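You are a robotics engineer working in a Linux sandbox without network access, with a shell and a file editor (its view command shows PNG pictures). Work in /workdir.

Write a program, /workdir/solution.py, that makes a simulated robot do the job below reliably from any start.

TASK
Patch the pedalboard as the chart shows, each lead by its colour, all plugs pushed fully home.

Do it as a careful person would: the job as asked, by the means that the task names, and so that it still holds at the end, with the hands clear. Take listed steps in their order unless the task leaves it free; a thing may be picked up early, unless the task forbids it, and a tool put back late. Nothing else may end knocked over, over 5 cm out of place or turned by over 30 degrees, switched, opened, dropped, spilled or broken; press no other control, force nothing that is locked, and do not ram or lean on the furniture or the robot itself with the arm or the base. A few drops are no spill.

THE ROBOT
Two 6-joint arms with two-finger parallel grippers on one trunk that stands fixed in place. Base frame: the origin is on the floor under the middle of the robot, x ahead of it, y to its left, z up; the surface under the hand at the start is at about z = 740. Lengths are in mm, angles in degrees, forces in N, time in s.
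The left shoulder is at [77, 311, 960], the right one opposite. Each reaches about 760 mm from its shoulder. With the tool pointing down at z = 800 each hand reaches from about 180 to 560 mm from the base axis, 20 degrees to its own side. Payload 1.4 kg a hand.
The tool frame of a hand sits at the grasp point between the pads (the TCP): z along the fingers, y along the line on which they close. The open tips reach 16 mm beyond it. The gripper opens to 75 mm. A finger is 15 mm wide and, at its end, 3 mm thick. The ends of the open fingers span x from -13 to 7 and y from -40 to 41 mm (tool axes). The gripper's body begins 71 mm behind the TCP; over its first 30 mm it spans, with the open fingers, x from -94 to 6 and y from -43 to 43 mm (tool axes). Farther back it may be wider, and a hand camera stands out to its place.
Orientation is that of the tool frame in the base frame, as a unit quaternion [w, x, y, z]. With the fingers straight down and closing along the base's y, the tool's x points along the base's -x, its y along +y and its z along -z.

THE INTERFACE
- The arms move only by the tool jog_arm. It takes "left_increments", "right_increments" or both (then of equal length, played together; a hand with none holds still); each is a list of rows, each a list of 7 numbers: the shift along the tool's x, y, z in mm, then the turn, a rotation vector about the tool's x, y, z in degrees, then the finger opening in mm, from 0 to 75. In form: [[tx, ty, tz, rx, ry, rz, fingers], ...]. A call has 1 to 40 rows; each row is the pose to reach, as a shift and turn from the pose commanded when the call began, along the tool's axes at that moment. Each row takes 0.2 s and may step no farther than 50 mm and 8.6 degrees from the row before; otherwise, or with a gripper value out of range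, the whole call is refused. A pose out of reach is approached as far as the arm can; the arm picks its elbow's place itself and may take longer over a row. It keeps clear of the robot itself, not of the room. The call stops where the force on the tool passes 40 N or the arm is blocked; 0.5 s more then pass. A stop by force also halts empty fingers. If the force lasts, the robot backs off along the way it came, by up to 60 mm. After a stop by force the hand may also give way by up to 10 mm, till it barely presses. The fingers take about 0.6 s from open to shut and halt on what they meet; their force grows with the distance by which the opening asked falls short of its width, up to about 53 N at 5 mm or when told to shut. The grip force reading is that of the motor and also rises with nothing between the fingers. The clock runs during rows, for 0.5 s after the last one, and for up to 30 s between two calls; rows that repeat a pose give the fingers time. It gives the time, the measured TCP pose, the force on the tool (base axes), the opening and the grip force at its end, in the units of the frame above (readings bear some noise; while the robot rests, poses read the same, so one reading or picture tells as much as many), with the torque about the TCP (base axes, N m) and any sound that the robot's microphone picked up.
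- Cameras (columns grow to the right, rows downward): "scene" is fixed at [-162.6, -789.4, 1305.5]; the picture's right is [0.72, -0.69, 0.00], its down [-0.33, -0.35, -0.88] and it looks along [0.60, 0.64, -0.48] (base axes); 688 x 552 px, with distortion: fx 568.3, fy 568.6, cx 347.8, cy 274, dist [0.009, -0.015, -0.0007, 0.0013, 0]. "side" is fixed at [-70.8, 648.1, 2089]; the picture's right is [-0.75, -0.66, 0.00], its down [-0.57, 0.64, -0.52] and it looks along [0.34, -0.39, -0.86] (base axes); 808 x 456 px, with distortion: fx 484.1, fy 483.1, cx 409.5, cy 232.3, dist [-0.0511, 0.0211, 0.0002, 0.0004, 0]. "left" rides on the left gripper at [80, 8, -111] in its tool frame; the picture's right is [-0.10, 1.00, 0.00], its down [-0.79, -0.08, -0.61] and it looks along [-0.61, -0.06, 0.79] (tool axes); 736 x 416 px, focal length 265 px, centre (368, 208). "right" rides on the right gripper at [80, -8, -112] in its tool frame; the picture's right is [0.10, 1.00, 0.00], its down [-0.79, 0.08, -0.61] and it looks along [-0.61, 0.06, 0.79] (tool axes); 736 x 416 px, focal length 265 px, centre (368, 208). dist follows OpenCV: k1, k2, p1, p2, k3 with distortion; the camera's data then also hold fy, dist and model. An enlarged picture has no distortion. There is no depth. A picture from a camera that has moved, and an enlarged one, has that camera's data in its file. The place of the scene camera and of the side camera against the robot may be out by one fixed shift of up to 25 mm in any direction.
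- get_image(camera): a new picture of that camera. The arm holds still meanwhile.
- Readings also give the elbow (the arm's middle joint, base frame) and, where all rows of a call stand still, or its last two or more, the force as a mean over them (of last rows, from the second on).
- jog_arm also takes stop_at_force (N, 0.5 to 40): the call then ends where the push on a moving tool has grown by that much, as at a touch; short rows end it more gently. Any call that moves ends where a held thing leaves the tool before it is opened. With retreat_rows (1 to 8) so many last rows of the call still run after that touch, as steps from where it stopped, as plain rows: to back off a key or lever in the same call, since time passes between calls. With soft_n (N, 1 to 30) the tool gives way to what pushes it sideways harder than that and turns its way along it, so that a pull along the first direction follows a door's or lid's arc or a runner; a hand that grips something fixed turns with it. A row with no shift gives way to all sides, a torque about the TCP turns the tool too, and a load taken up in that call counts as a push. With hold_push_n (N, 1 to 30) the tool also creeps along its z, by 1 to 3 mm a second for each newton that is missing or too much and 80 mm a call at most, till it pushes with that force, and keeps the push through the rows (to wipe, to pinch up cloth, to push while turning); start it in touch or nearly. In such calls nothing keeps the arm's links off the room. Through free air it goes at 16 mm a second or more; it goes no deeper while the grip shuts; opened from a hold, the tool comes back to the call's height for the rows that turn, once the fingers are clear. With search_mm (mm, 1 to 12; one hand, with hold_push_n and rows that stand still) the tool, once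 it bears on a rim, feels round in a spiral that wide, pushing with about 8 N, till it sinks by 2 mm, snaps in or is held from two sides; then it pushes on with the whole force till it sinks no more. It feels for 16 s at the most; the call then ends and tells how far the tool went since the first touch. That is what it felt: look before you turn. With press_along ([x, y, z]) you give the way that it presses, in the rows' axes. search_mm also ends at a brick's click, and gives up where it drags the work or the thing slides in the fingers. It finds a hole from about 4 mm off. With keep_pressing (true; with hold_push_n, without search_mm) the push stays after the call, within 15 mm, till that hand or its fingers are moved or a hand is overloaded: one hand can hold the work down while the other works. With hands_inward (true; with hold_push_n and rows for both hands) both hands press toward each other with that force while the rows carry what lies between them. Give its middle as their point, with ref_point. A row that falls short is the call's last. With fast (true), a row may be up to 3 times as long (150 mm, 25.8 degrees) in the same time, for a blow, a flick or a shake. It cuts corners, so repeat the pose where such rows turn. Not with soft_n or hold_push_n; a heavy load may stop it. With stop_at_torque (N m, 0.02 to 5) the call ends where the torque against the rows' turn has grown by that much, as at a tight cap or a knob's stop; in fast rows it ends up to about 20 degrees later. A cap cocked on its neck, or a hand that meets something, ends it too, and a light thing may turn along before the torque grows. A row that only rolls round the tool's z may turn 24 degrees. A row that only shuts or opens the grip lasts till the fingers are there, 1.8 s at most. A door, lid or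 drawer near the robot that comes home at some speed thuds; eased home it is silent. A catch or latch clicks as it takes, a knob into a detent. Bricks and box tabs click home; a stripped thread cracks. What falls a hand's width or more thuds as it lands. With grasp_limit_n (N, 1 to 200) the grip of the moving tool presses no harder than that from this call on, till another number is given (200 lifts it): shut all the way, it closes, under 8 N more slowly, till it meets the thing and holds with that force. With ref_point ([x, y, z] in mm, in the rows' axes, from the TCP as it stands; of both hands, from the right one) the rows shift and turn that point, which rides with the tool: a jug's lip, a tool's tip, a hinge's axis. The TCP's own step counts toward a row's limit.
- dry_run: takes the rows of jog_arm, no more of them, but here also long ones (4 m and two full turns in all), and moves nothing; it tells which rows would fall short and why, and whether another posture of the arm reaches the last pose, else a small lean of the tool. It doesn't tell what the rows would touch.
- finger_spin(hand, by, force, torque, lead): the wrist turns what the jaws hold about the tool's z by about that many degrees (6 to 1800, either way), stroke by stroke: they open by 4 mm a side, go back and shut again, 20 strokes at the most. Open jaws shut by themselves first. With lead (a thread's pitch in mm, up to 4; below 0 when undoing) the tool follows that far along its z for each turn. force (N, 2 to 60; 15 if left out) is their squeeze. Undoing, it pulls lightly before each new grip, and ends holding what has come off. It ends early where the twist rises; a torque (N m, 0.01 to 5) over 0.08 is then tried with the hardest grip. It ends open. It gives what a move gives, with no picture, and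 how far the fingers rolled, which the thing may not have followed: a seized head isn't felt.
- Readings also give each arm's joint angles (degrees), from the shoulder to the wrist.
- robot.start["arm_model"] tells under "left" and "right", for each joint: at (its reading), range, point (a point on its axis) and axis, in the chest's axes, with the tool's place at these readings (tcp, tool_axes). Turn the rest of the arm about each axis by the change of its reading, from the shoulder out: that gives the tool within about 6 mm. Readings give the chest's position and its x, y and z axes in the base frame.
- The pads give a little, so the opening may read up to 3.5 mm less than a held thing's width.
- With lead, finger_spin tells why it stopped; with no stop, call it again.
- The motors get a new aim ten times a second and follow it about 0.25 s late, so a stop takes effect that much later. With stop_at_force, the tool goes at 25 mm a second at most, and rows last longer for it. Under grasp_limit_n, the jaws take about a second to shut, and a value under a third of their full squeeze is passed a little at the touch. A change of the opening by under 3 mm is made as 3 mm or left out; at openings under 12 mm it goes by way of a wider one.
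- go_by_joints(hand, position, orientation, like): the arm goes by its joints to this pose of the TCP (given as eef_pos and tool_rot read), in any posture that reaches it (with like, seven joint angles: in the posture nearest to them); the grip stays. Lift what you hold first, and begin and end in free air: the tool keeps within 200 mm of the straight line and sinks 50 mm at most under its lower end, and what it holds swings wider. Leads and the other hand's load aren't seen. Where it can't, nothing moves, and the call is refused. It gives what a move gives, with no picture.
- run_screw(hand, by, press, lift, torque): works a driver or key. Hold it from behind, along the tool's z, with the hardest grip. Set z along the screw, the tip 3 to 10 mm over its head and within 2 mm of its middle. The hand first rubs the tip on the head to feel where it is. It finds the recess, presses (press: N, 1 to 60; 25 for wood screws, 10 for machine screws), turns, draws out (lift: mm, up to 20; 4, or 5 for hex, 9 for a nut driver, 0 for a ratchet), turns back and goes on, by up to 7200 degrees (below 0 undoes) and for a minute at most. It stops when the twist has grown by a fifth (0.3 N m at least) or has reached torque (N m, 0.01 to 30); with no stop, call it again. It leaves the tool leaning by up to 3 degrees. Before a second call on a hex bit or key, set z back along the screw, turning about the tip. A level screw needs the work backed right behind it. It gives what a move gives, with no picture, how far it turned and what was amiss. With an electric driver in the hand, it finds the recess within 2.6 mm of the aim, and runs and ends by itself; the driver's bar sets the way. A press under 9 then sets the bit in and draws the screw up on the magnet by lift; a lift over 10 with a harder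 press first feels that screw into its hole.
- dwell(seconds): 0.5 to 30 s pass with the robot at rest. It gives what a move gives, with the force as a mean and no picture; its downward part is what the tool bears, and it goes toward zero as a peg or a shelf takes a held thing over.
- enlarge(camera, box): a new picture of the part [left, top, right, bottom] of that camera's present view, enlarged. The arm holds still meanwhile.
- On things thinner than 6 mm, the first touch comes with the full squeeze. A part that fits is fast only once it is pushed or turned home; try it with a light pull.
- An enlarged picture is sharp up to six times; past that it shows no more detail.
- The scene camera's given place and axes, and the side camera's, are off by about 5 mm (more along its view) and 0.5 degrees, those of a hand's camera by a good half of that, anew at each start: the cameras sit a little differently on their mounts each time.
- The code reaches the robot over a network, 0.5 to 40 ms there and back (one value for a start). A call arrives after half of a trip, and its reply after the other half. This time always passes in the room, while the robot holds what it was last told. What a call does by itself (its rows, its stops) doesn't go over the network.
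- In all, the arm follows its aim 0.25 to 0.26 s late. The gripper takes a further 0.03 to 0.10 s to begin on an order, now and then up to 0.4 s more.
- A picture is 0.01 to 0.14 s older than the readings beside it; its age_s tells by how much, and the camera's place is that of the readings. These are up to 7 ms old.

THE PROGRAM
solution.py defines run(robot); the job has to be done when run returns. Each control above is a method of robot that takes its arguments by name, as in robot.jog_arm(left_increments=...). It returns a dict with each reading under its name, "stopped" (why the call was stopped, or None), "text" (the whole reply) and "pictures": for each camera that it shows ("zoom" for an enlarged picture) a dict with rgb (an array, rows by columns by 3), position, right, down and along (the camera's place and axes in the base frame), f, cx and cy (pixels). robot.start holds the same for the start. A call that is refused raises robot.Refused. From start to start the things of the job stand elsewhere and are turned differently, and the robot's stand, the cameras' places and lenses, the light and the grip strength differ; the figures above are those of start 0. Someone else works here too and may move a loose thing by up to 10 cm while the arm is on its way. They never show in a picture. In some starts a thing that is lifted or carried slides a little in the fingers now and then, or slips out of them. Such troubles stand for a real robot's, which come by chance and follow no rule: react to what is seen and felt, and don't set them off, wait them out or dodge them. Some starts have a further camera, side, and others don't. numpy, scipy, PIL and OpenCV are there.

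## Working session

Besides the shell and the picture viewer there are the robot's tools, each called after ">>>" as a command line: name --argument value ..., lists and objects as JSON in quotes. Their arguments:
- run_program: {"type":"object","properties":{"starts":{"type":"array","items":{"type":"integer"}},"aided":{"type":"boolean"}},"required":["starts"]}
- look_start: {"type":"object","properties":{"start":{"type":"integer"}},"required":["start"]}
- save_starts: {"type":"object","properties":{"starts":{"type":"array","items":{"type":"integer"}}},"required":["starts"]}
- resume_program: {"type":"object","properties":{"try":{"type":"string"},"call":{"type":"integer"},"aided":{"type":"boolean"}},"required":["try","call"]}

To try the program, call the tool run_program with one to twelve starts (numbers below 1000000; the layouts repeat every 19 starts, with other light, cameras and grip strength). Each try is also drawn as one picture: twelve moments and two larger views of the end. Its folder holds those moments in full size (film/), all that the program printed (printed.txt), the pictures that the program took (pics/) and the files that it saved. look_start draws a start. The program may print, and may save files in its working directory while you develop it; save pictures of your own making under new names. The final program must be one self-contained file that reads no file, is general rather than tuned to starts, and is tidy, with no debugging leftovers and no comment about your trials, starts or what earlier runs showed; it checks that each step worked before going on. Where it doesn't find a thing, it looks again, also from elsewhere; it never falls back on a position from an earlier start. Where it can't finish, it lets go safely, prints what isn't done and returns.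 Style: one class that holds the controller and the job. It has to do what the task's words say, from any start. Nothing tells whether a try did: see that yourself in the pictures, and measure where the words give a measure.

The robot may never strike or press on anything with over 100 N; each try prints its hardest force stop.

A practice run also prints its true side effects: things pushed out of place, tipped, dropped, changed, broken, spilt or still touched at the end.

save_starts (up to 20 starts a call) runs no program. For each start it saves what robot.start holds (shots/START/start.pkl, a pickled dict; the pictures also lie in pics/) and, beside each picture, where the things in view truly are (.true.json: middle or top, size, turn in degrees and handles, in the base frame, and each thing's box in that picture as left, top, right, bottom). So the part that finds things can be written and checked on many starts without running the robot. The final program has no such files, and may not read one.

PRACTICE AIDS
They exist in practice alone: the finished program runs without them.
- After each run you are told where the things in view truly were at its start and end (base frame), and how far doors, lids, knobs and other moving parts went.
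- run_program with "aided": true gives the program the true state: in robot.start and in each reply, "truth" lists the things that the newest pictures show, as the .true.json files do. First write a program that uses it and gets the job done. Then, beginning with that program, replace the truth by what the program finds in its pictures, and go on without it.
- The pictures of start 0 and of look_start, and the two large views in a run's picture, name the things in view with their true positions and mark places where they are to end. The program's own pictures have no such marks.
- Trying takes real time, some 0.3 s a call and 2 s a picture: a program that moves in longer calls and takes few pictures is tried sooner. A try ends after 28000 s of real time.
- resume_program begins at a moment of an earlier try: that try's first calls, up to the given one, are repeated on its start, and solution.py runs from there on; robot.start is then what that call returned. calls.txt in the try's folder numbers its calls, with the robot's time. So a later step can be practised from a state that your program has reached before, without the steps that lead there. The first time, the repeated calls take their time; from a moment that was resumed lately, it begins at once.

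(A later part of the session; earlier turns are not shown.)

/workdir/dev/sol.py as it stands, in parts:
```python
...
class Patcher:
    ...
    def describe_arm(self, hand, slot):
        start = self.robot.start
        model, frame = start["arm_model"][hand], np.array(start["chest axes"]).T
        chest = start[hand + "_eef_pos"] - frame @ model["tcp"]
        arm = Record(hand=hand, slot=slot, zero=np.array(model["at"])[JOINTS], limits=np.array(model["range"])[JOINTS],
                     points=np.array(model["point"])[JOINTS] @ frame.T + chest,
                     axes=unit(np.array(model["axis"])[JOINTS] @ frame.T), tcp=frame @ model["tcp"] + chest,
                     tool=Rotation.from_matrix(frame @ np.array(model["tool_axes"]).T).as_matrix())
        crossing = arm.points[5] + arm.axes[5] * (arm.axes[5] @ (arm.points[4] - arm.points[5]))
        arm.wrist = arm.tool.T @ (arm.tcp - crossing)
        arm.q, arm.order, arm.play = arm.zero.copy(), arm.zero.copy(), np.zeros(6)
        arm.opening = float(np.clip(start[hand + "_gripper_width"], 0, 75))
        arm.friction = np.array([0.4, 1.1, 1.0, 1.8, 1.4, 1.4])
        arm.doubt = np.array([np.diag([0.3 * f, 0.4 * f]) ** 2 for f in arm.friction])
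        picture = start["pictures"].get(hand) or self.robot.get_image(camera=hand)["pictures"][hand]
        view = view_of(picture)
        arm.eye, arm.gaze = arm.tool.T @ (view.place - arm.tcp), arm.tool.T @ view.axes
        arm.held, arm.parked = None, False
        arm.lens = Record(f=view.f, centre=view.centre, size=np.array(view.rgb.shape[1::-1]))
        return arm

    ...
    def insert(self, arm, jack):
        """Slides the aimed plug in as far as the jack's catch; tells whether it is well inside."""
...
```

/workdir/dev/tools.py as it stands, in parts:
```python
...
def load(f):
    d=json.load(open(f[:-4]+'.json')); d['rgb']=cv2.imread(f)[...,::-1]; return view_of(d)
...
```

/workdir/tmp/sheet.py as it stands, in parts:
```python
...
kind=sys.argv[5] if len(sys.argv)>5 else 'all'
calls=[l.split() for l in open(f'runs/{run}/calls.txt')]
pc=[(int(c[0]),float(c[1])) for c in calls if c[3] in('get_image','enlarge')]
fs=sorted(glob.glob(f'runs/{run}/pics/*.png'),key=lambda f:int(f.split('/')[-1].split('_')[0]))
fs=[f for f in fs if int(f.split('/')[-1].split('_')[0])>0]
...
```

```bash
cd /workdir && cat > tmp/st.py <<'EOF'
import sys; sys.path.insert(0,'dev')
from tools import *
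import json
run='041_start41'
calls=[l.split() for l in open(f'runs/{run}/calls.txt')]
pc=[int(c[0]) for c in calls if c[3] in('get_image','enlarge')]
fs=sorted(glob.glob(f'runs/{run}/pics/*.png'),key=lambda f:int(f.split('/')[-1].split('_')[0])); fs=[f for f in fs if int(f.split('/')[-1].split('_')[0])>0]
f=fs[pc.index(1360)]; j=json.load(open(f[:-3]+'json')); print({k:v for k,v in j.items()})
EOF
python3 tmp/st.py
```

```text
{'position': [221.6, -181.5, 833.6], 'right': [0.0543, 0.9973, -0.0491], 'down': [0.5096, 0.0146, 0.8603], 'along': [0.8587, -0.0717, -0.5074], 'f': 903.4, 'cx': 368.0, 'cy': 286.4, 'age_s': 0.1}
```

>>> run_program --starts '[41,48,49,50,51,52,53,54,55,56]' --aided true

```text
start 41: the program ran to its end; ended at 1558 s after 1814 calls; force stops 0; side effects: none; picture: runs/042_start41/film.png
truly, at the start (base frame, mm): red pedal lead middle [526.0, 519.0, 744.0]; red patch plug middle [422.0, 558.0, 747.0], turned -100.0 degrees; red patch plug middle [415.0, 517.0, 748.0], turned -100.0 degrees; yellow pedal lead middle [600.0, -340.0, 743.0]; yellow patch plug middle [490.0, -355.0, 747.0], turned -71.0 degrees; yellow patch plug middle [503.0, -395.0, 747.0], turned -71.0 degrees; green pedal lead middle [387.0, -512.0, 743.0]; green patch plug middle [286.0, -468.0, 747.0], turned -102.0 degrees; green patch plug middle [276.0, -509.0, 747.0], turned -103.0 degrees; blue pedal lead middle [406.0, 495.0, 743.0]; blue patch plug middle [299.0, 465.0, 747.0], turned -64.0 degrees; blue patch plug middle [318.0, 428.0, 747.0], turned -64.0 degrees; pedalboard middle [478.0, -53.0, 789.0], turned -86.0 degrees; patching work board middle [463.0, -54.0, 751.0], turned -86.0 degrees
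truly, at the end (base frame, mm): red pedal lead middle [315.0, 54.0, 765.0]; red patch plug middle [422.0, 13.0, 787.0], turned 93.0 degrees; red patch plug middle [416.0, 113.0, 787.0], turned 94.0 degrees; yellow pedal lead middle [328.0, -110.0, 771.0]; yellow patch plug middle [435.0, -186.0, 787.0], turned 93.0 degrees; yellow patch plug middle [425.0, -27.0, 787.0], turned 94.0 degrees; green pedal lead middle [329.0, -159.0, 771.0]; green patch plug middle [437.0, -226.0, 787.0], turned 93.0 degrees; green patch plug middle [429.0, -87.0, 787.0], turned 94.0 degrees; blue pedal lead middle [334.0, -32.0, 767.0]; blue patch plug middle [419.0, 73.0, 787.0], turned 96.0 degrees; blue patch plug middle [431.0, -126.0, 787.0], turned 94.0 degrees
truly, parts that move: teal box back wall turns from 90 (shut) to 0 (open) degrees: -0 at the start, -0 to -0 on the way, -0 at the end; teal box inner wall turns from 90 (shut) to 0 (open) degrees: 0 at the start, 0 to 0 on the way, 0 at the end; teal box front wall turns from 90 (shut) to 0 (open) degrees: -0 at the start, -0 to -0 on the way, -0 at the end; teal box right front ear turns from 90 (shut) to 0 (open) degrees: -0 at the start, -0 to -0 on the way, -0 at the end; teal box right side turns from 90 (shut) to 0 (open) degrees: 0 at the start, 0 to 0 on the way, 0 at the end
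All four leads are patched and their plugs are home.

start 48: the program ran to its end; ended at 1715 s after 2025 calls; force stops 0; side effects: none; picture: runs/042_start48/film.png
truly, at the start (base frame, mm): red pedal lead middle [390.0, 301.0, 743.0]; red patch plug middle [290.0, 350.0, 747.0], turned -105.0 degrees; red patch plug middle [279.0, 309.0, 747.0], turned -105.0 degrees; yellow pedal lead middle [400.0, -595.0, 752.0]; yellow patch plug middle [309.0, -532.0, 747.0], turned -115.0 degrees; yellow patch plug middle [292.0, -570.0, 747.0], turned -115.0 degrees; green pedal lead middle [487.0, -566.0, 743.0]; green patch plug middle [378.0, -589.0, 747.0], turned -68.0 degrees; green patch plug middle [394.0, -627.0, 747.0], turned -68.0 degrees; blue pedal lead middle [597.0, 310.0, 743.0]; blue patch plug middle [505.0, 373.0, 747.0], turned -113.0 degrees; blue patch plug middle [488.0, 334.0, 747.0], turned -113.0 degrees; pedalboard middle [451.0, -112.0, 789.0], turned -86.0 degrees; patching work board middle [436.0, -113.0, 751.0], turned -86.0 degrees
truly, at the end (base frame, mm): red pedal lead middle [287.0, -5.0, 765.0]; red patch plug middle [394.0, -45.0, 787.0], turned 94.0 degrees; red patch plug middle [388.0, 54.0, 787.0], turned 95.0 degrees; yellow pedal lead middle [303.0, -171.0, 766.0]; yellow patch plug middle [407.0, -245.0, 787.0], turned 93.0 degrees; yellow patch plug middle [397.0, -86.0, 787.0], turned 94.0 degrees; green pedal lead middle [304.0, -220.0, 766.0]; green patch plug middle [410.0, -285.0, 787.0], turned 93.0 degrees; green patch plug middle [401.0, -145.0, 787.0], turned 94.0 degrees; blue pedal lead middle [306.0, -91.0, 763.0]; blue patch plug middle [403.0, -185.0, 787.0], turned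 93.0 degrees; blue patch plug middle [390.0, 14.0, 787.0], turned 95.0 degrees; pedalboard middle [458.0, -111.0, 789.0], turned -86.0 degrees
All four leads are patched and their plugs are home.

start 49: the program ran to its end; ended at 1930 s after 2307 calls; force stops 0; side effects: none; picture: runs/042_start49/film.png
truly, at the start (base frame, mm): red pedal lead middle [385.0, 565.0, 743.0]; red patch plug middle [281.0, 527.0, 747.0], turned -59.0 degrees; red patch plug middle [303.0, 491.0, 747.0], turned -59.0 degrees; yellow pedal lead middle [601.0, -432.0, 743.0]; yellow patch plug middle [490.0, -429.0, 747.0], turned -80.0 degrees; yellow patch plug middle [497.0, -471.0, 747.0], turned -81.0 degrees; green pedal lead middle [374.0, -577.0, 743.0]; green patch plug middle [292.0, -501.0, 747.0], turned -122.0 degrees; green patch plug middle [270.0, -537.0, 747.0], turned -122.0 degrees; blue pedal lead middle [607.0, 448.0, 743.0]; blue patch plug middle [496.0, 444.0, 747.0], turned -77.0 degrees; blue patch plug middle [506.0, 403.0, 747.0], turned -78.0 degrees
truly, at the end (base frame, mm): red pedal lead middle [298.0, 139.0, 765.0]; red patch plug middle [393.0, 75.0, 787.0], turned 81.0 degrees; red patch plug middle [409.0, 174.0, 787.0], turned 81.0 degrees; yellow pedal lead middle [287.0, -38.0, 770.0]; yellow patch plug middle [387.0, 36.0, 787.0], turned 81.0 degrees; yellow patch plug middle [361.0, -122.0, 787.0], turned 81.0 degrees; green pedal lead middle [314.0, -117.0, 782.0]; green patch plug middle [377.0, -24.0, 787.0], turned 82.0 degrees; green patch plug middle [355.0, -162.0, 787.0], turned 81.0 degrees; blue pedal lead middle [296.0, 49.0, 763.0]; blue patch plug middle [371.0, -63.0, 787.0], turned 80.0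 degrees; blue patch plug middle [403.0, 134.0, 787.0], turned 81.0 degrees
All four leads are patched and their plugs are home.

start 50: the program ran to its end; ended at 2656 s after 2882 calls; force stops 0; side effects: none; picture: runs/042_start50/film.png
truly, at the start (base frame, mm): red pedal lead middle [639.0, 523.0, 743.0]; red patch plug middle [528.0, 514.0, 747.0], turned -74.0 degrees; red patch plug middle [540.0, 473.0, 747.0], turned -74.0 degrees; yellow pedal lead middle [644.0, -513.0, 743.0]; yellow patch plug middle [537.0, -486.0, 747.0], turned -94.0 degrees; yellow patch plug middle [532.0, -528.0, 747.0], turned -93.0 degrees; green pedal lead middle [630.0, -597.0, 743.0]; green patch plug middle [519.0, -581.0, 747.0], turned -87.0 degrees; green patch plug middle [524.0, -622.0, 747.0], turned -87.0 degrees; blue pedal lead middle [570.0, 436.0, 743.0]; blue patch plug middle [461.0, 419.0, 747.0], turned -70.0 degrees; blue patch plug middle [475.0, 379.0, 747.0], turned -70.0 degrees
truly, at the end (base frame, mm): red pedal lead middle [328.0, -28.0, 764.0]; red patch plug middle [440.0, -51.0, 787.0], turned 103.0 degrees; red patch plug middle [417.0, 47.0, 787.0], turned 103.0 degrees; yellow pedal lead middle [369.0, -179.0, 766.0]; yellow patch plug middle [485.0, -245.0, 787.0], turned 102.0 degrees; yellow patch plug middle [449.0, -90.0, 787.0], turned 103.0 degrees; green pedal lead middle [378.0, -238.0, 769.0]; green patch plug middle [494.0, -284.0, 787.0], turned 103.0 degrees; green patch plug middle [463.0, -148.0, 787.0], turned 104.0 degrees; blue pedal lead middle [378.0, -109.0, 772.0]; blue patch plug middle [472.0, -187.0, 787.0], turned -77.0 degrees; blue patch plug middle [426.0, 7.0, 787.0],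 turned -76.0 degrees
truly, parts that move: teal box left front ear turns from 90 (shut) to 0 (open) degrees: -0 at the start, -0 to -0 on the way, -0 at the end; teal box left side turns from 90 (shut) to 0 (open) degrees: 0 at the start, 0 to 0 on the way, 0 at the end; teal box right side turns from 90 (shut) to 0 (open) degrees: 0 at the start, 0 to 0 on the way, 0 at the end; teal box back wall turns from 90 (shut) to 0 (open) degrees: -0 at the start, -0 to -0 on the way, -0 at the end; teal box right back ear turns from 90 (shut) to 0 (open) degrees: 0 at the start, 0 to 0 on the way, 0 at the end; teal box front wall turns from 90 (shut) to 0 (open) degrees: -0 at the start, -0 to -0 on the way, -0 at the end; teal box inner wall turns from 90 (shut) to 0 (open) degrees: 0 at the start, 0 to 0 on the way, 0 at the end; teal box right front ear turns from 90 (shut) to 0 (open) degrees: -0 at the start, -0 to -0 on the way, -0 at the end
All four leads are patched and their plugs are home.

start 51: the program ran to its end; ended at 2054 s after 2491 calls; force stops 0; side effects: none; picture: runs/042_start51/film.png
truly, at the start (base frame, mm): red pedal lead middle [388.0, 526.0, 743.0]; red patch plug middle [280.0, 501.0, 747.0], turned -66.0 degrees; red patch plug middle [296.0, 463.0, 747.0], turned -66.0 degrees; yellow pedal lead middle [516.0, -444.0, 743.0]; yellow patch plug middle [404.0, -447.0, 747.0], turned -78.0 degrees; yellow patch plug middle [413.0, -488.0, 747.0], turned -78.0 degrees; green pedal lead middle [469.0, -560.0, 743.0]; green patch plug middle [359.0, -546.0, 747.0], turned -87.0 degrees; green patch plug middle [362.0, -588.0, 747.0], turned -87.0 degrees; blue pedal lead middle [601.0, 413.0, 743.0]; blue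 patch plug middle [498.0, 455.0, 747.0], turned -102.0 degrees; blue patch plug middle [490.0, 414.0, 747.0], turned -102.0 degrees; pedalboard middle [478.0, 54.0, 789.0], turned -80.0 degrees; patching work board middle [464.0, 52.0, 751.0], turned -80.0 degrees
truly, at the end (base frame, mm): red pedal lead middle [307.0, 142.0, 765.0]; red patch plug middle [418.0, 114.0, 787.0], turned 100.0 degrees; red patch plug middle [400.0, 212.0, 787.0], turned 101.0 degrees; yellow pedal lead middle [357.0, -19.0, 771.0]; yellow patch plug middle [425.0, 74.0, 787.0], turned 101.0 degrees; yellow patch plug middle [453.0, -83.0, 787.0], turned 100.0 degrees; green pedal lead middle [349.0, -64.0, 781.0]; green patch plug middle [460.0, -122.0, 787.0], turned -83.0 degrees; green patch plug middle [435.0, 15.0, 787.0], turned -79.0 degrees; blue pedal lead middle [335.0, 66.0, 763.0]; blue patch plug middle [442.0, -24.0, 787.0], turned 100.0 degrees; blue patch plug middle [407.0, 173.0, 787.0], turned 101.0 degrees
All four leads are patched and their plugs are home.

start 52: the program ran to its end; ended at 1948 s after 2206 calls; force stops 0; side effects: none; picture: runs/042_start52/film.png
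truly, at the start (base frame, mm): red pedal lead middle [547.0, 594.0, 743.0]; red patch plug middle [437.0, 606.0, 747.0], turned -85.0 degrees; red patch plug middle [440.0, 564.0, 747.0], turned -85.0 degrees; yellow pedal lead middle [653.0, -281.0, 743.0]; yellow patch plug middle [544.0, -305.0, 747.0], turned -67.0 degrees; yellow patch plug middle [561.0, -343.0, 747.0], turned -67.0 degrees; green pedal lead middle [492.0, -426.0, 743.0]; green patch plug middle [394.0, -479.0, 747.0], turned -50.0 degrees; green patch plug middle [421.0, -512.0, 747.0], turned -51.0 degrees; blue pedal lead middle [536.0, 495.0, 743.0]; blue patch plug middle [425.0, 500.0, 747.0], turned -81.0 degrees; blue patch plug middle [431.0, 458.0, 747.0], turned -81.0 degrees
truly, at the end (base frame, mm): red pedal lead middle [358.0, 158.0, 766.0]; red patch plug middle [465.0, 115.0, 787.0], turned 92.0 degrees; red patch plug middle [461.0, 215.0, 787.0], turned 93.0 degrees; yellow pedal lead middle [388.0, -7.0, 782.0]; yellow patch plug middle [474.0, -84.0, 787.0], turned -88.0 degrees; yellow patch plug middle [467.0, 75.0, 787.0], turned -87.0 degrees; green pedal lead middle [372.0, -53.0, 780.0]; green patch plug middle [476.0, -124.0, 787.0], turned -93.0 degrees; green patch plug middle [470.0, 15.0, 787.0], turned -88.0 degrees; blue pedal lead middle [374.0, 71.0, 768.0]; blue patch plug middle [471.0, -24.0, 787.0], turned 92.0 degrees; blue patch plug middle [463.0, 175.0, 787.0], turned 93.0 degrees
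truly, parts that move: teal box lid turns from 90 (shut) to 0 (open) degrees: 0 at the start, 0 to 0 on the way, 0 at the end; teal box right lid wing turns from 90 (shut) to 0 (open) degrees: 0 at the start, 0 to 0 on the way, 0 at the end
All four leads are patched and their plugs are home.

start 53: the program ran to its end; ended at 1799 s after 2146 calls; force stops 0; side effects: none; picture: runs/042_start53/film.png
truly, at the start (base frame, mm): red pedal lead middle [629.0, 436.0, 743.0]; red patch plug middle [520.0, 459.0, 747.0], turned -91.0 degrees; red patch plug middle [519.0, 417.0, 747.0], turned -91.0 degrees; yellow pedal lead middle [671.0, -521.0, 743.0]; yellow patch plug middle [560.0, -528.0, 747.0], turned -75.0 degrees; yellow patch plug middle [571.0, -569.0, 747.0], turned -75.0 degrees; green pedal lead middle [469.0, -640.0, 743.0]; green patch plug middle [383.0, -570.0, 747.0], turned -118.0 degrees; green patch plug middle [363.0, -607.0, 747.0], turned -119.0 degrees; blue pedal lead middle [480.0, 301.0, 743.0]; blue patch plug middle [394.0, 371.0, 747.0], turned -119.0 degrees; blue patch plug middle [374.0, 335.0, 747.0], turned -119.0 degrees
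truly, at the end (base frame, mm): red pedal lead middle [352.0, -41.0, 779.0]; red patch plug middle [462.0, -85.0, 787.0], turned 93.0 degrees; red patch plug middle [457.0, 15.0, 787.0], turned 93.0 degrees; yellow pedal lead middle [367.0, -208.0, 766.0]; yellow patch plug middle [471.0, -285.0, 787.0], turned 92.0 degrees; yellow patch plug middle [464.0, -125.0, 787.0], turned 93.0 degrees; green pedal lead middle [368.0, -257.0, 767.0]; green patch plug middle [473.0, -325.0, 787.0], turned 92.0 degrees; green patch plug middle [467.0, -185.0, 787.0], turned 93.0 degrees; blue pedal lead middle [384.0, -130.0, 771.0]; blue patch plug middle [459.0, -25.0, 787.0], turned -84.0 degrees; blue patch plug middle [468.0, -225.0, 787.0], turned 92.0 degrees
All four leads are patched and their plugs are home.

start 54: the program ran to its end; ended at 1711 s after 2028 calls; force stops 0; side effects: none; picture: runs/042_start54/film.png
truly, at the start (base frame, mm): red pedal lead middle [526.0, 573.0, 743.0]; red patch plug middle [415.0, 563.0, 747.0], turned -74.0 degrees; red patch plug middle [427.0, 522.0, 747.0], turned -74.0 degrees; yellow pedal lead middle [406.0, -552.0, 749.0]; yellow patch plug middle [323.0, -479.0, 747.0], turned -121.0 degrees; yellow patch plug middle [302.0, -515.0, 747.0], turned -121.0 degrees; green pedal lead middle [539.0, -515.0, 743.0]; green patch plug middle [431.0, -537.0, 747.0], turned -68.0 degrees; green patch plug middle [446.0, -576.0, 747.0], turned -68.0 degrees; blue pedal lead middle [519.0, 494.0, 743.0]; blue patch plug middle [411.0, 469.0, 747.0], turned -66.0 degrees; blue patch plug middle [428.0, 430.0, 747.0], turned -66.0 degrees
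truly, at the end (base frame, mm): red pedal lead middle [253.0, 71.0, 771.0]; red patch plug middle [364.0, 36.0, 787.0], turned 97.0 degrees; red patch plug middle [352.0, 135.0, 787.0], turned 98.0 degrees; yellow pedal lead middle [279.0, -94.0, 764.0]; yellow patch plug middle [388.0, -162.0, 787.0], turned 96.0 degrees; yellow patch plug middle [369.0, -4.0, 787.0], turned 97.0 degrees; green pedal lead middle [283.0, -142.0, 766.0]; green patch plug middle [392.0, -202.0, 787.0], turned 96.0 degrees; green patch plug middle [376.0, -64.0, 787.0], turned 97.0 degrees; blue pedal lead middle [296.0, -12.0, 771.0]; blue patch plug middle [357.0, 95.0, 787.0], turned 97.0 degrees; blue patch plug middle [380.0, -103.0, 787.0], turned 96.0 degrees
truly, parts that move: teal box right front ear turns from 90 (shut) to 0 (open) degrees: -0 at the start, -0 to -0 on the way, -0 at the end; teal box inner wall turns from 90 (shut) to 0 (open) degrees: 0 at the start, 0 to 0 on the way, 0 at the end; teal box wall top turns from 90 (shut) to 0 (open) degrees: -0 at the start, -0 to -0 on the way, -0 at the end; teal box front wall turns from 90 (shut) to 0 (open) degrees: -0 at the start, -0 to -0 on the way, -0 at the end; teal box right side turns from 90 (shut) to 0 (open) degrees: 0 at the start, 0 to 0 on the way, 0 at the end; teal box right back ear turns from 90 (shut) to 0 (open) degrees: 0 at the start, 0 to 0 on the way, 0 at the end
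All four leads are patched and their plugs are home.

start 55: the program ran to its end; ended at 1826 s after 2126 calls; force stops 0; side effects: none; picture: runs/042_start55/film.png
truly, at the start (base frame, mm): red pedal lead middle [409.0, 488.0, 744.0]; red patch plug middle [318.0, 502.0, 747.0], turned -113.0 degrees; red patch plug middle [302.0, 463.0, 747.0], turned -113.0 degrees; yellow pedal lead middle [427.0, -462.0, 743.0]; yellow patch plug middle [317.0, -447.0, 747.0], turned -87.0 degrees; yellow patch plug middle [319.0, -488.0, 747.0], turned -87.0 degrees; green pedal lead middle [494.0, -571.0, 743.0]; green patch plug middle [387.0, -543.0, 747.0], turned -94.0 degrees; green patch plug middle [384.0, -585.0, 747.0], turned -94.0 degrees; blue pedal lead middle [574.0, 488.0, 743.0]; blue patch plug middle [464.0, 486.0, 748.0], turned -78.0 degrees; blue patch plug middle [472.0, 445.0, 747.0], turned -78.0 degrees
truly, at the end (base frame, mm): red pedal lead middle [302.0, 51.0, 773.0]; red patch plug middle [405.0, 36.0, 787.0], turned 95.0 degrees; red patch plug middle [395.0, 135.0, 787.0], turned 96.0 degrees; yellow pedal lead middle [312.0, -95.0, 774.0]; yellow patch plug middle [423.0, -163.0, 787.0], turned 95.0 degrees; yellow patch plug middle [410.0, -24.0, 787.0], turned 96.0 degrees; green pedal lead middle [325.0, 48.0, 764.0]; green patch plug middle [414.0, -63.0, 787.0], turned 95.0 degrees; green patch plug middle [391.0, 175.0, 787.0], turned 96.0 degrees; blue pedal lead middle [328.0, -35.0, 775.0]; blue patch plug middle [401.0, 76.0, 787.0], turned 96.0 degrees; blue patch plug middle [420.0, -123.0, 787.0], turned 95.0 degrees
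All four leads are patched and their plugs are home.

start 56: the program ran to its end; ended at 1468 s after 1746 calls; force stops 0; side effects: none; picture: runs/042_start56/film.png
truly, at the start (base frame, mm): red pedal lead middle [426.0, 575.0, 743.0]; red patch plug middle [315.0, 565.0, 747.0], turned -74.0 degrees; red patch plug middle [327.0, 524.0, 747.0], turned -74.0 degrees; yellow pedal lead middle [398.0, -450.0, 743.0]; yellow patch plug middle [287.0, -442.0, 747.0], turned -83.0 degrees; yellow patch plug middle [292.0, -484.0, 747.0], turned -83.0 degrees; green pedal lead middle [507.0, -591.0, 743.0]; green patch plug middle [408.0, -540.0, 747.0], turned -106.0 degrees; green patch plug middle [396.0, -581.0, 747.0], turned -106.0 degrees; blue pedal lead middle [581.0, 477.0, 743.0]; blue patch plug middle [485.0, 423.0, 747.0], turned -50.0 degrees; blue patch plug middle [511.0, 391.0, 747.0], turned -50.0 degrees; pedalboard middle [438.0, -47.0, 789.0], turned -84.0 degrees; patching work board middle [423.0, -49.0, 751.0], turned -84.0 degrees
truly, at the end (base frame, mm): red pedal lead middle [270.0, 53.0, 765.0]; red patch plug middle [379.0, 17.0, 787.0], turned 96.0 degrees; red patch plug middle [368.0, 116.0, 787.0], turned 97.0 degrees; yellow pedal lead middle [292.0, -112.0, 764.0]; yellow patch plug middle [400.0, -182.0, 787.0], turned 96.0 degrees; yellow patch plug middle [383.0, -23.0, 787.0], turned 97.0 degrees; green pedal lead middle [295.0, -161.0, 766.0]; green patch plug middle [404.0, -222.0, 787.0], turned 96.0 degrees; green patch plug middle [389.0, -83.0, 787.0], turned 97.0 degrees; blue pedal lead middle [292.0, -28.0, 763.0]; blue patch plug middle [393.0, -122.0, 787.0], turned 95.0 degrees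; blue patch plug middle [373.0, 76.0, 787.0], turned 97.0 degrees
truly, parts that move: teal box left front ear turns from 90 (shut) to 0 (open) degrees: -0 at the start, -0 to -0 on the way, -0 at the end; teal box left side turns from 90 (shut) to 0 (open) degrees: 0 at the start, 0 to 0 on the way, 0 at the end; teal box inner wall turns from 90 (shut) to 0 (open) degrees: 0 at the start, 0 to 0 on the way, 0 at the end; teal box wall top turns from 90 (shut) to 0 (open) degrees: -0 at the start, -0 to -0 on the way, -0 at the end; teal box front wall turns from 90 (shut) to 0 (open) degrees: -0 at the start, -0 to -0 on the way, -0 at the end; teal box right front ear turns from 90 (shut) to 0 (open) degrees: -0 at the start, -0 to -0 on the way, -0 at the end; teal box right side turns from 90 (shut) to 0 (open) degrees: 0 at the start, 0 to 0 on the way, 0 at the end
All four leads are patched and their plugs are home.
```

```bash
cd /workdir; python3 tmp/sum.py '042_*' | cut -c1-260; grep -h straddle runs/042_*/log.txt | awk '{print $3,$4}' | sort | uniq -c
```

```text
== 042_start41 guess 
   49:L-b n2 pick-w13 lay 
   161:L-b n2 pick-w13 lay 
   283:L-b n2 plan(l,18,j1) 
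   296:L-b n2 plan(l,14,j1) pick+w13 aaaa eee Dl 27! j1=-0 
   453:L-b n1 plan(l,24,j5) pick+w13 aaa eee Dl 23 602:STOP 27! j5=0 
   619:L-y n2 pick-w13 lay 
   736:L-y n2 plan(r,24,j3) pick+w13 aaaa eee Dr 27! j3=0 
   892:L-y n1 plan(r,24,j6) pick+w13 aa eee Dr 23! j6=-0 
   1023:L-g n2 pick-w13 lay 
   1136:L-g n2 plan(r,24,j4) pick+w13 aa eee Dr 23! j4=-0 
   1267:L-g n1 plan(r,24,j7) pick+w13 aa eee Dr 23 1375:STOP 25 1379:STOP 27 1383:STOP 29! j7=-1 
   1398:L-r n2 pick-w13 lay 
   1511:L-r n2 plan(l,24,j2) pick+w13 aaa eee Dl 27! j2=-0 
   1653:L-r n1 plan(l,24,j0) pick+w13 aa eee Dl 27! j0=-1 j0=-1 j1=-1 j2=-0 j3=-1 j4=-1 j5=-0 j6=-0 j7=-0
== 042_start48 guess 
   49:L-b n2 pick-w13 lay 
   173:L-b n2 x pick-w13 lay 269:HELD stage 
   312:L-b n2 pick-w13 lay 
   451:L-b n2 plan(r,24,j5) pick+w13 aaaa eee Dr 23! j5=0 
   601:L-b n1 plan(r,24,j1) pick+w13 aaa eee Dr j1=12 719:PH1 j1=13 Dl 25 766:STOP 34 j1=11 786:PH1 j1=10 Dl 27! j1=1 
   848:L-y n2 pick-w13 lay 
   965:L-y n2 plan(r,24,j3) pick+w13 aa eee Dr 23! j3=-0 
   1101:L-y n1 plan(r,24,j6) pick+w13 aa eee Dr 23! j6=0 
   1225:L-g n2 pick-w13 lay 
   1346:L-g n2 plan(r,24,j4) pick+w13 aa eee Dr 25! j4=-0 
   1489:L-g n1 plan(r,24,j7) pick+w13 aa eee Dr 23! j7=-0 
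   1616:L-r n2 pick-w13 lay 
   1729:L-r n2 plan(l,24,j2) x pick+w13 aa eee Dl 23! j2=-0 
   1872:L-r n1 plan(l,24,j0) pick+w13 aa eee Dl 23! j0=-1 j0=-1 j1=-1 j2=-1 j3=-1 j4=-1 j5=-1 j6=-0 j7=-0
== 042_start49 guess 
   51:L-b n2 pick-w13 lay 
   165:L-b n2 plan(l,18,j5) pick+w13 aa eee Dl j5=13 295:PH5 j5=13 305:PH5 j5=13 Dl 29! j5=0 
   369:L-b n1 plan(l,18,j1) pick+w13 aa eee Dl j1=12 477:PH1 j1=13 Dl 29 523:STOP 31 527:STOP 32 531:STOP 33 535:STOP 34 j1=12 550:PH1 j1=12 Dl 29! j1=-0 
   612:L-y n2 pick-w13 lay 
   725:L-y n2 x pick-w13 lay 
   837:L-y n2 plan(r,24,j3) pick+w12 aaaa eee Dr 29! j3=-1 
   1005:L-y x n1 plan(r,18,j6) pick+w12 aa eee Dr 27! j6=-0 
   1156:L-g n2 x pick-w13 lay 
   1263:L-g n2 x pick-w13 lay 
   1381:L-g n2 plan(r,18,j4) pick+w13 aa eee Dr 23! j4=-0 
   1533:L-g noway noway n1 TUG w3.4 
   1626:L-g n1 plan(l,18,j7) pick+w12 aaaa eee Dl j7=13 1760:PH7 j7=13 Dr 29 1822:STOP 33 1830:STOP 34 j7=2 1845:PH7 j7=2 Dr 21! j7=0 
   1899:L-r n2 pick-w13 lay 
   2008:L-r n2 plan(l,24,j2) pick+w12 aa eee Dl 25! j2=-0 
   2142:L-r n1 plan(l,24,j0) pick+w12 aa eee Dl 23! j0=-1 j0=-1 j1=-0 j2=-0 j3=-0 j4=-0 j5=-0 j6=-0 j7=-0
== 042_start50 guess 
   53:L-b n2 pick-w13 lay 
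   173:L-b n2 pick-w13 lay 
   300:L-b n2 pick-w13 lay 
   422:L-b n2 plan(r,24,j1) pick+w13 aaa eee Dr j1=13 519:PH1 j1=13 Dl 27! j1=1 
   584:L-b n1 pick-w13 stage 
   646:L-b n1 pick-w13 stage 
   709:L-b n1 plan(r,24,j5) pick+w13 aa eee Dr j5=12 818:PH5 j5=13 Dr 27 861:STOP 29 865:STOP 31 869:STOP 32 873:STOP 33 877:STOP 34 j5=8 889:PH5 j5=8 Dr 27 938:STOP 29 942:STOP 31 946:STOP 32 950:STOP 33 954:STOP 34 j5=4 966:PH5 j5=4 Dr 27 1007:STOP 29 1011:S
   1035:L-y n2 pick-w13 lay 
   1144:L-y n2 plan(r,24,j3) pick+w13 aaa eee Dr 23 1272:STOP 27! j3=-0 
   1289:L-y n1 plan(r,24,j6) pick+w13 aa eee Dr j6=13 1394:PH6 j6=14 Dr 27 1432:STOP 29 1436:STOP 31 1440:STOP 32 1444:STOP 33 1448:STOP 34 j6=12 1463:PH6 j6=12 Dr 27 1510:STOP 29 1514:STOP 31 1518:STOP 32 1522:STOP 33 1526:STOP 34 j6=8 1541:PH6 j6=8 Dr 27 158
   1619:L-g n2 pick-w13 lay 
   1734:L-g n2 plan(r,24,j4) pick+w13 aaa eee Dr 23! j4=-0 
   1863:L-g n1 plan(r,24,j7) pick+w13 aa eee Dr 1981:HELD j7=13 1988:PH7 j7=14 Dr 27 2031:STOP 29 2035:STOP 31 2039:STOP 32 2043:STOP 33 2047:STOP 34 j7=11 2062:PH7 j7=12 Dr 27 2105:STOP 29 2109:STOP 31 2113:STOP 32 2117:STOP 33 2121:STOP 34 j7=8 2136:PH7 j7=8
   2205:L-r n2 pick-w13 lay 
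   2332:L-r n2 plan(l,24,j2) pick+w13 aa eee Dl 25! j2=-0 
   2469:L-r n1 plan(l,24,j0) pick+w13 aa eee Dl 25! j0=-1 j0=-1 j1=-0 j2=-1 j3=-1 j4=-1 j5=1 j6=4 j7=5 2621:PH5 j5=3 Dr 21! j5=1 2670:PH6 j6=5 Dr 21! j6=1 2716:PH7 j7=6 Dr 27 2759:STOP 29 2763:STOP 31 2767:STOP 32 2771:STOP 33 2775:STOP 34 j7=3 2790:PH7 j7=3 D
== 042_start51 guess 
   72:L-b n2 pick-w13 lay 
   183:L-b n2 plan(l,24,j5) pick+w13 250:HELD aaaa e aa eee aaaa eee Dl j5=12 434:PH5 j5=13 Dr 21 478:STOP 27! j5=1 
   497:L-b n1 plan(l,24,j1) pick+w13 aa eee aa eee Dl 25! j1=-0 
   644:L-y n2 pick-w13 lay 
   763:L-y n2 pick-w13 lay 
   882:L-y n2 plan(r,24,j3) pick+w13 aaa eee Dr 21! j3=-1 
   1017:L-y n1 plan(r,24,j6) pick+w13 aa eee Dr 23! j6=0 
   1149:L-g n2 pick-w13 lay 
   1264:L-g n2 pick-w13 lay 
   1384:L-g n2 pick-w13 lay 
   1498:L-g n2 pick+w13 lay 
   1628:L-g n2 plan(r,24,j4) pick+w13 aa eee Dr 27 1765:STOP 29 1769:STOP 31 1773:STOP 32! j4=-0 
   1788:L-g n1 plan(r,24,j7) pick+w13 aa eee Dr 1895:STOP j7=12 1902:PH7 j7=13 Dr 27 1946:STOP 29 1950:STOP 31 1954:STOP 32 1958:STOP 33 1962:STOP 34 j7=5 1977:PH7 j7=5 Dr 27 2023:STOP 29 2027:STOP 31 2031:STOP 32 2035:STOP 33 2039:STOP 34 j7=2 2054:PH7 j7=2 D
   2101:L-r n2 pick-w13 lay 
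   2204:L-r n2 plan(l,24,j2) x pick+w13 aa eee Dl 23! j2=-0 
   2332:L-r n1 plan(l,24,j0) pick+w13 aa eee Dl 27! j0=-0 j0=-1 j1=-0 j2=-1 j3=-0 j4=-0 j5=-1 j6=-0 j7=-0
== 042_start52 guess 
   53:L-b n2 pick-w13 lay 
   161:L-b n2 plan(l,24,j5) pick+w13 aaaa eee Dl j5=12 308:PH5 j5=13 Dr 31! j5=1 
   364:L-b n1 plan(l,24,j1) pick+w13 aa eee Dl 25! j1=-1 
   491:L-y n2 pick-w13 lay 
   606:L-y n2 pick-w13 lay 
   724:L-y n2 x pick-w13 lay 
   836:L-y n2 plan(r,24,j3) pick+w13 aaa eee Dr 21! j3=-1 
   977:L-y n1 plan(l,24,j6) pick+w13 aaaa eee Dl j6=12 1107:PH6 j6=14 Dr 29 1157:STOP 31 1161:STOP 32 1165:STOP 33 1169:STOP 34 j6=4 1184:PH6 j6=3 Dr 21! j6=1 
   1242:L-g n2 pick-w13 lay 
   1357:L-g n2 plan(r,24,j4) pick+w13 aaa eee Dr 29! j4=-0 
   1508:L-g n1 plan(l,37,j7) x pick+w13P aa eee Dl j7=13 1629:PH7 j7=13 Dr 29 1678:STOP 31 1682:STOP 32 1686:STOP 33 1690:STOP 34 j7=3 1705:PH7 j7=2 Dr 21! j7=1 
   1755:L-r n2 pick-w13 lay 
   1864:L-r n2 plan(l,24,j2) pick+w13 aa eee Dl 25! j2=-0 
   2001:L-r n1 plan(l,24,j0) pick+w13 aaa eee aaa eee Dl 25 2149:STOP 27 2153:STOP 29! j0=-1 j0=-1 j1=-1 j2=-0 j3=-0 j4=-1 j5=-0 j6=-0 j7=-0
== 042_start53 guess 
   51:L-b n2 pick-w13 lay 
   165:L-b n2 pick-w13 lay 277:HELD 
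   281:L-b n2 pick-w13 lay 
   400:L-b n2 pick-w13 lay 
   524:L-b n2 plan(r,24,j1) pick+w13 aaaa eee Dr j1=13 647:PH1 j1=13 Dl 34 j1=11 706:PH1 j1=11 Dl 27! j1=0 
   758:L-b n1 plan(r,24,j5) pick+w13 aaa eee Dr 23! j5=-0 
   906:L-y n2 x pick-w13 lay 
   1025:L-y n2 plan(r,24,j3) pick+w13 aa eee Dr 23! j3=0 
   1148:L-y n1 plan(r,24,j6) pick+w13 aa eee Dr 23! j6=0 
   1277:L-g n2 pick-w13 lay 
   1390:L-g n2 plan(r,24,j4) pick+w13 aa eee Dr 23! j4=-1 
   1510:L-g n1 plan(r,24,j7) pick+w13 aa eee Dr 23! j7=-0 
   1631:L-r n2 pick-w13 lay 
   1748:L-r n2 plan(l,24,j2) pick+w13 aaaaaaa eee Dl 23! j2=-1 
   1962:L-r n1 plan(l,24,j0) pick+w13 aaaa eee Dl 25! j0=-1 j0=-1 j1=-0 j2=-1 j3=-0 j4=-1 j5=-1 j6=-0 j7=-1
== 042_start54 guess 
   51:L-b n2 pick-w13 lay 
   161:L-b n2 pick-w13 lay 
   269:L-b n2 plan(l,18,j5) pick+w13 aa eee Dl j5=12 411:PH5 j5=12 Dr 29 458:STOP 31 462:STOP 32 466:STOP 33 470:STOP 34 j5=4 485:PH5 j5=4 Dl 21! j5=1 
   545:L-b n1 plan(r,18,j1) pick+w13 aa eee Dr j1=12 646:PH1 j1=12 Dl 23! j1=-0 
   713:L-y n2 pick-w13 lay 
   836:L-y n2 plan(r,18,j3) pick+w13 aa eee Dr 25! j3=-1 
   966:L-y n1 pick-w13 stage 
   1029:L-y n1 plan(r,24,j6) pick+w13 aaa eee Dr 23! j6=-0 
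   1170:L-g n2 pick-w13 lay 
   1285:L-g n2 plan(r,24,j4) pick+w13 aa eee Dr 25! j4=-0 
   1419:L-g n1 plan(r,24,j7) pick+w13 aaa eee Dr 23! j7=-0 
   1561:L-r n2 pick-w13 lay 
   1674:L-r n2 plan(l,18,j2) pick+w13 aa eee Dl 25! j2=-0 
   1814:L-r n1 plan(r,18,j0) pick+w13 aa eee Dr j0=12 1913:PH0 j0=13 Dl 32! j0=-1 j0=-1 j1=-0 j2=-0 j3=-0 j4=-1 j5=-1 j6=-0 j7=-1
== 042_start55 guess 
   49:L-g n2 pick-w13 lay 
   198:L-g n2 plan(r,24,j5) pick+w13 aa eee Dr 23! j5=-0 
   345:L-g n1 plan(l,18,j0) 
   375:L-g n1 plan(l,14,j0) pick+w13 aa eee Dl 23! j0=-0 
   501:L-b n2 pick-w13 lay 
   628:L-b n2 pick-w13 lay 
   736:L-b x x n2 pick-w13 lay 
   866:L-b n2 plan(l,24,j2) pick+w13 aa eee Dl 27! j2=-0 
   1007:L-b n1 plan(r,24,j6) pick+w13 aa eee Dr 25! j6=-0 
   1173:L-y n2 pick-w13 lay 
   1290:L-y n2 plan(r,24,j4) pick+w13 aaaa eee Dr 23! j4=-1 
   1446:L-y n1 plan(r,24,j7) pick+w13 aa eee Dr 23! j7=-0 
   1576:L-r n2 pick-w13 lay 
   1691:L-r n2 plan(l,24,j3) pick+w13 aaa eee Dl 23! j3=-0 
   1833:L-r n1 
   1863:L-r n1 pick-w13 stage 
   1920:L-r n1 plan(r,18,j1) x pick+w13 aaa eee Dr j1=12 2035:PH1 j1=12 Dl 27! j1=0 j0=-1 j1=-0 j2=-1 j3=-0 j4=-1 j5=-1 j6=-1 j7=-0
== 042_start56 guess 
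   49:L-b n2 pick-w13 lay 
   167:L-b n2 plan(l,24,j5) pick+w13 238:HELD aaa eee Dl 29! j5=-0 
   356:L-b n1 plan(l,18,j1) pick+w13 aaa eee Dl 25! j1=-1 
   499:L-y n2 pick-w13 lay 
   620:L-y n2 plan(r,24,j3) pick+w13 aa eee Dr 23! j3=-0 
   753:L-y n1 plan(r,24,j6) pick+w13 aa eee aaaa eee aa eee Dr 23! j6=-0 
   943:L-g n2 pick-w13 lay 
   1056:L-g n2 plan(r,24,j4) pick+w13 aa eee Dr 23! j4=-1 
   1187:L-g n1 plan(r,24,j7) pick+w13 aaa eee Dr 25! j7=-1 
   1330:L-r n2 pick-w13 lay 
   1437:L-r n2 plan(l,24,j2) pick+w13 aa eee Dl 23! j2=-0 
   1580:L-r n1 plan(l,18,j0) pick+w13 aa eee Dl 25! j0=-1 j0=-1 j1=-0 j2=-0 j3=-0 j4=-1 j5=-1 j6=-0 j7=-0
    142 crossed=0 crossings=0
      1 crossed=22 crossings=2
```

```bash
cd /workdir; ls; ls src dev tmp; wc -l src/*; ls runs 2>/dev/null | tail -5; cat tmp/show.py; cat dev/lg.sh
```

```text
__pycache__
dev
keep
pics
runs
shots
solution.py
src
start0
tmp
dev:
__pycache__
base.py
bfit.py
build.sh
clean.py
dbg.py
ed.py
lg.sh
lint.py
mont.py
sol.py
tools.py

src:
a_geom.py
b_board.py
c_plug.py
c_read.py
d_const.py
e_class.py
f_job.py
g_main.py

tmp:
a.jpg
a.png
a.py
apex.py
b.py
ba.pkl
ba.py
ba2.pkl
ba2.py
boards.pkl
boards.py
c1.py
c2.py
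cal.py
centre.pkl
ch.py
d1.py
d2.py
d3.py
e1.py
e2.py
e3.py
e4.py
e5.py
e6.py
e7.py
err.pkl
err.py
err2.py
err3.py
evp.py
ex.pkl
ex.py
exp.py
exp_dry.py
fb.py
fp.py
fr.png
fr.py
full.py
h1.py
help.py
hold.py
iktest.py
lay.py
layouts.pkl
lean.py
ly.py
ly.txt
m.jpg
m1.py
m2.py
m3.py
m4.py
m5.py
m6.py
m_left_0.jpg
m_left_1.jpg
m_left_2.jpg
m_right_0.jpg
m_right_1.jpg
m_right_2.jpg
m_scene_0.jpg
m_scene_1.jpg
m_scene_2.jpg
m_side_0.jpg
m_side_1.jpg
m_side_2.jpg
mont.py
one.py
play.py
r1.py
reach.py
sheet.py
show.py
sp.py
st.py
stiff.py
sum.py
tab.py
top.py
tri.py
v.jpg
x1.py
x2.py
x3.py
   133 src/a_geom.py
   212 src/b_board.py
   167 src/c_plug.py
    37 src/c_read.py
    65 src/d_const.py
   377 src/e_class.py
   887 src/f_job.py
     4 src/g_main.py
  1882 total
042_start52
042_start53
042_start54
042_start55
042_start56
import sys; sys.path.insert(0,'dev')
from tools import *
run=sys.argv[1]; calls=[int(c) for c in sys.argv[2].split(',')]; cols=int(sys.argv[3]) if len(sys.argv)>3 else 2
W=int(sys.argv[4]) if len(sys.argv)>4 else 640
tr,pic=load_run(run); ims=[]
for c in calls:
    cc=max(k for k in pic if k<=c); im=cv2.imread(pic[cc])
    for t in tr:
        if t['call']==cc and t['tag'] in('examine','hold','inspect') and 'plug' in t:
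            v=t['view']; dots(im,v,plug_outline(v.place,t['plug'],unit(v.place-t['plug'].place)@t['plug'].way<-.35,t['tag']!='hold')[0],1,(255,255,255),1)
    im=cv2.resize(im,(W,W*416//736),interpolation=cv2.INTER_AREA); cv2.putText(im,str(cc),(4,18),0,.6,(0,0,255),2); ims.append(im)
while len(ims)%cols: ims.append(ims[0]*0)
cv2.imwrite('tmp/v.jpg',np.vstack([np.hstack(ims[i:i+cols]) for i in range(0,len(ims),cols)]))
#!/bin/bash
# lg.sh run [pattern]
grep -v '\] look' /workdir/runs/$1/log.txt | grep -E "${2:-.}" | cut -c1-${3:-230}
```

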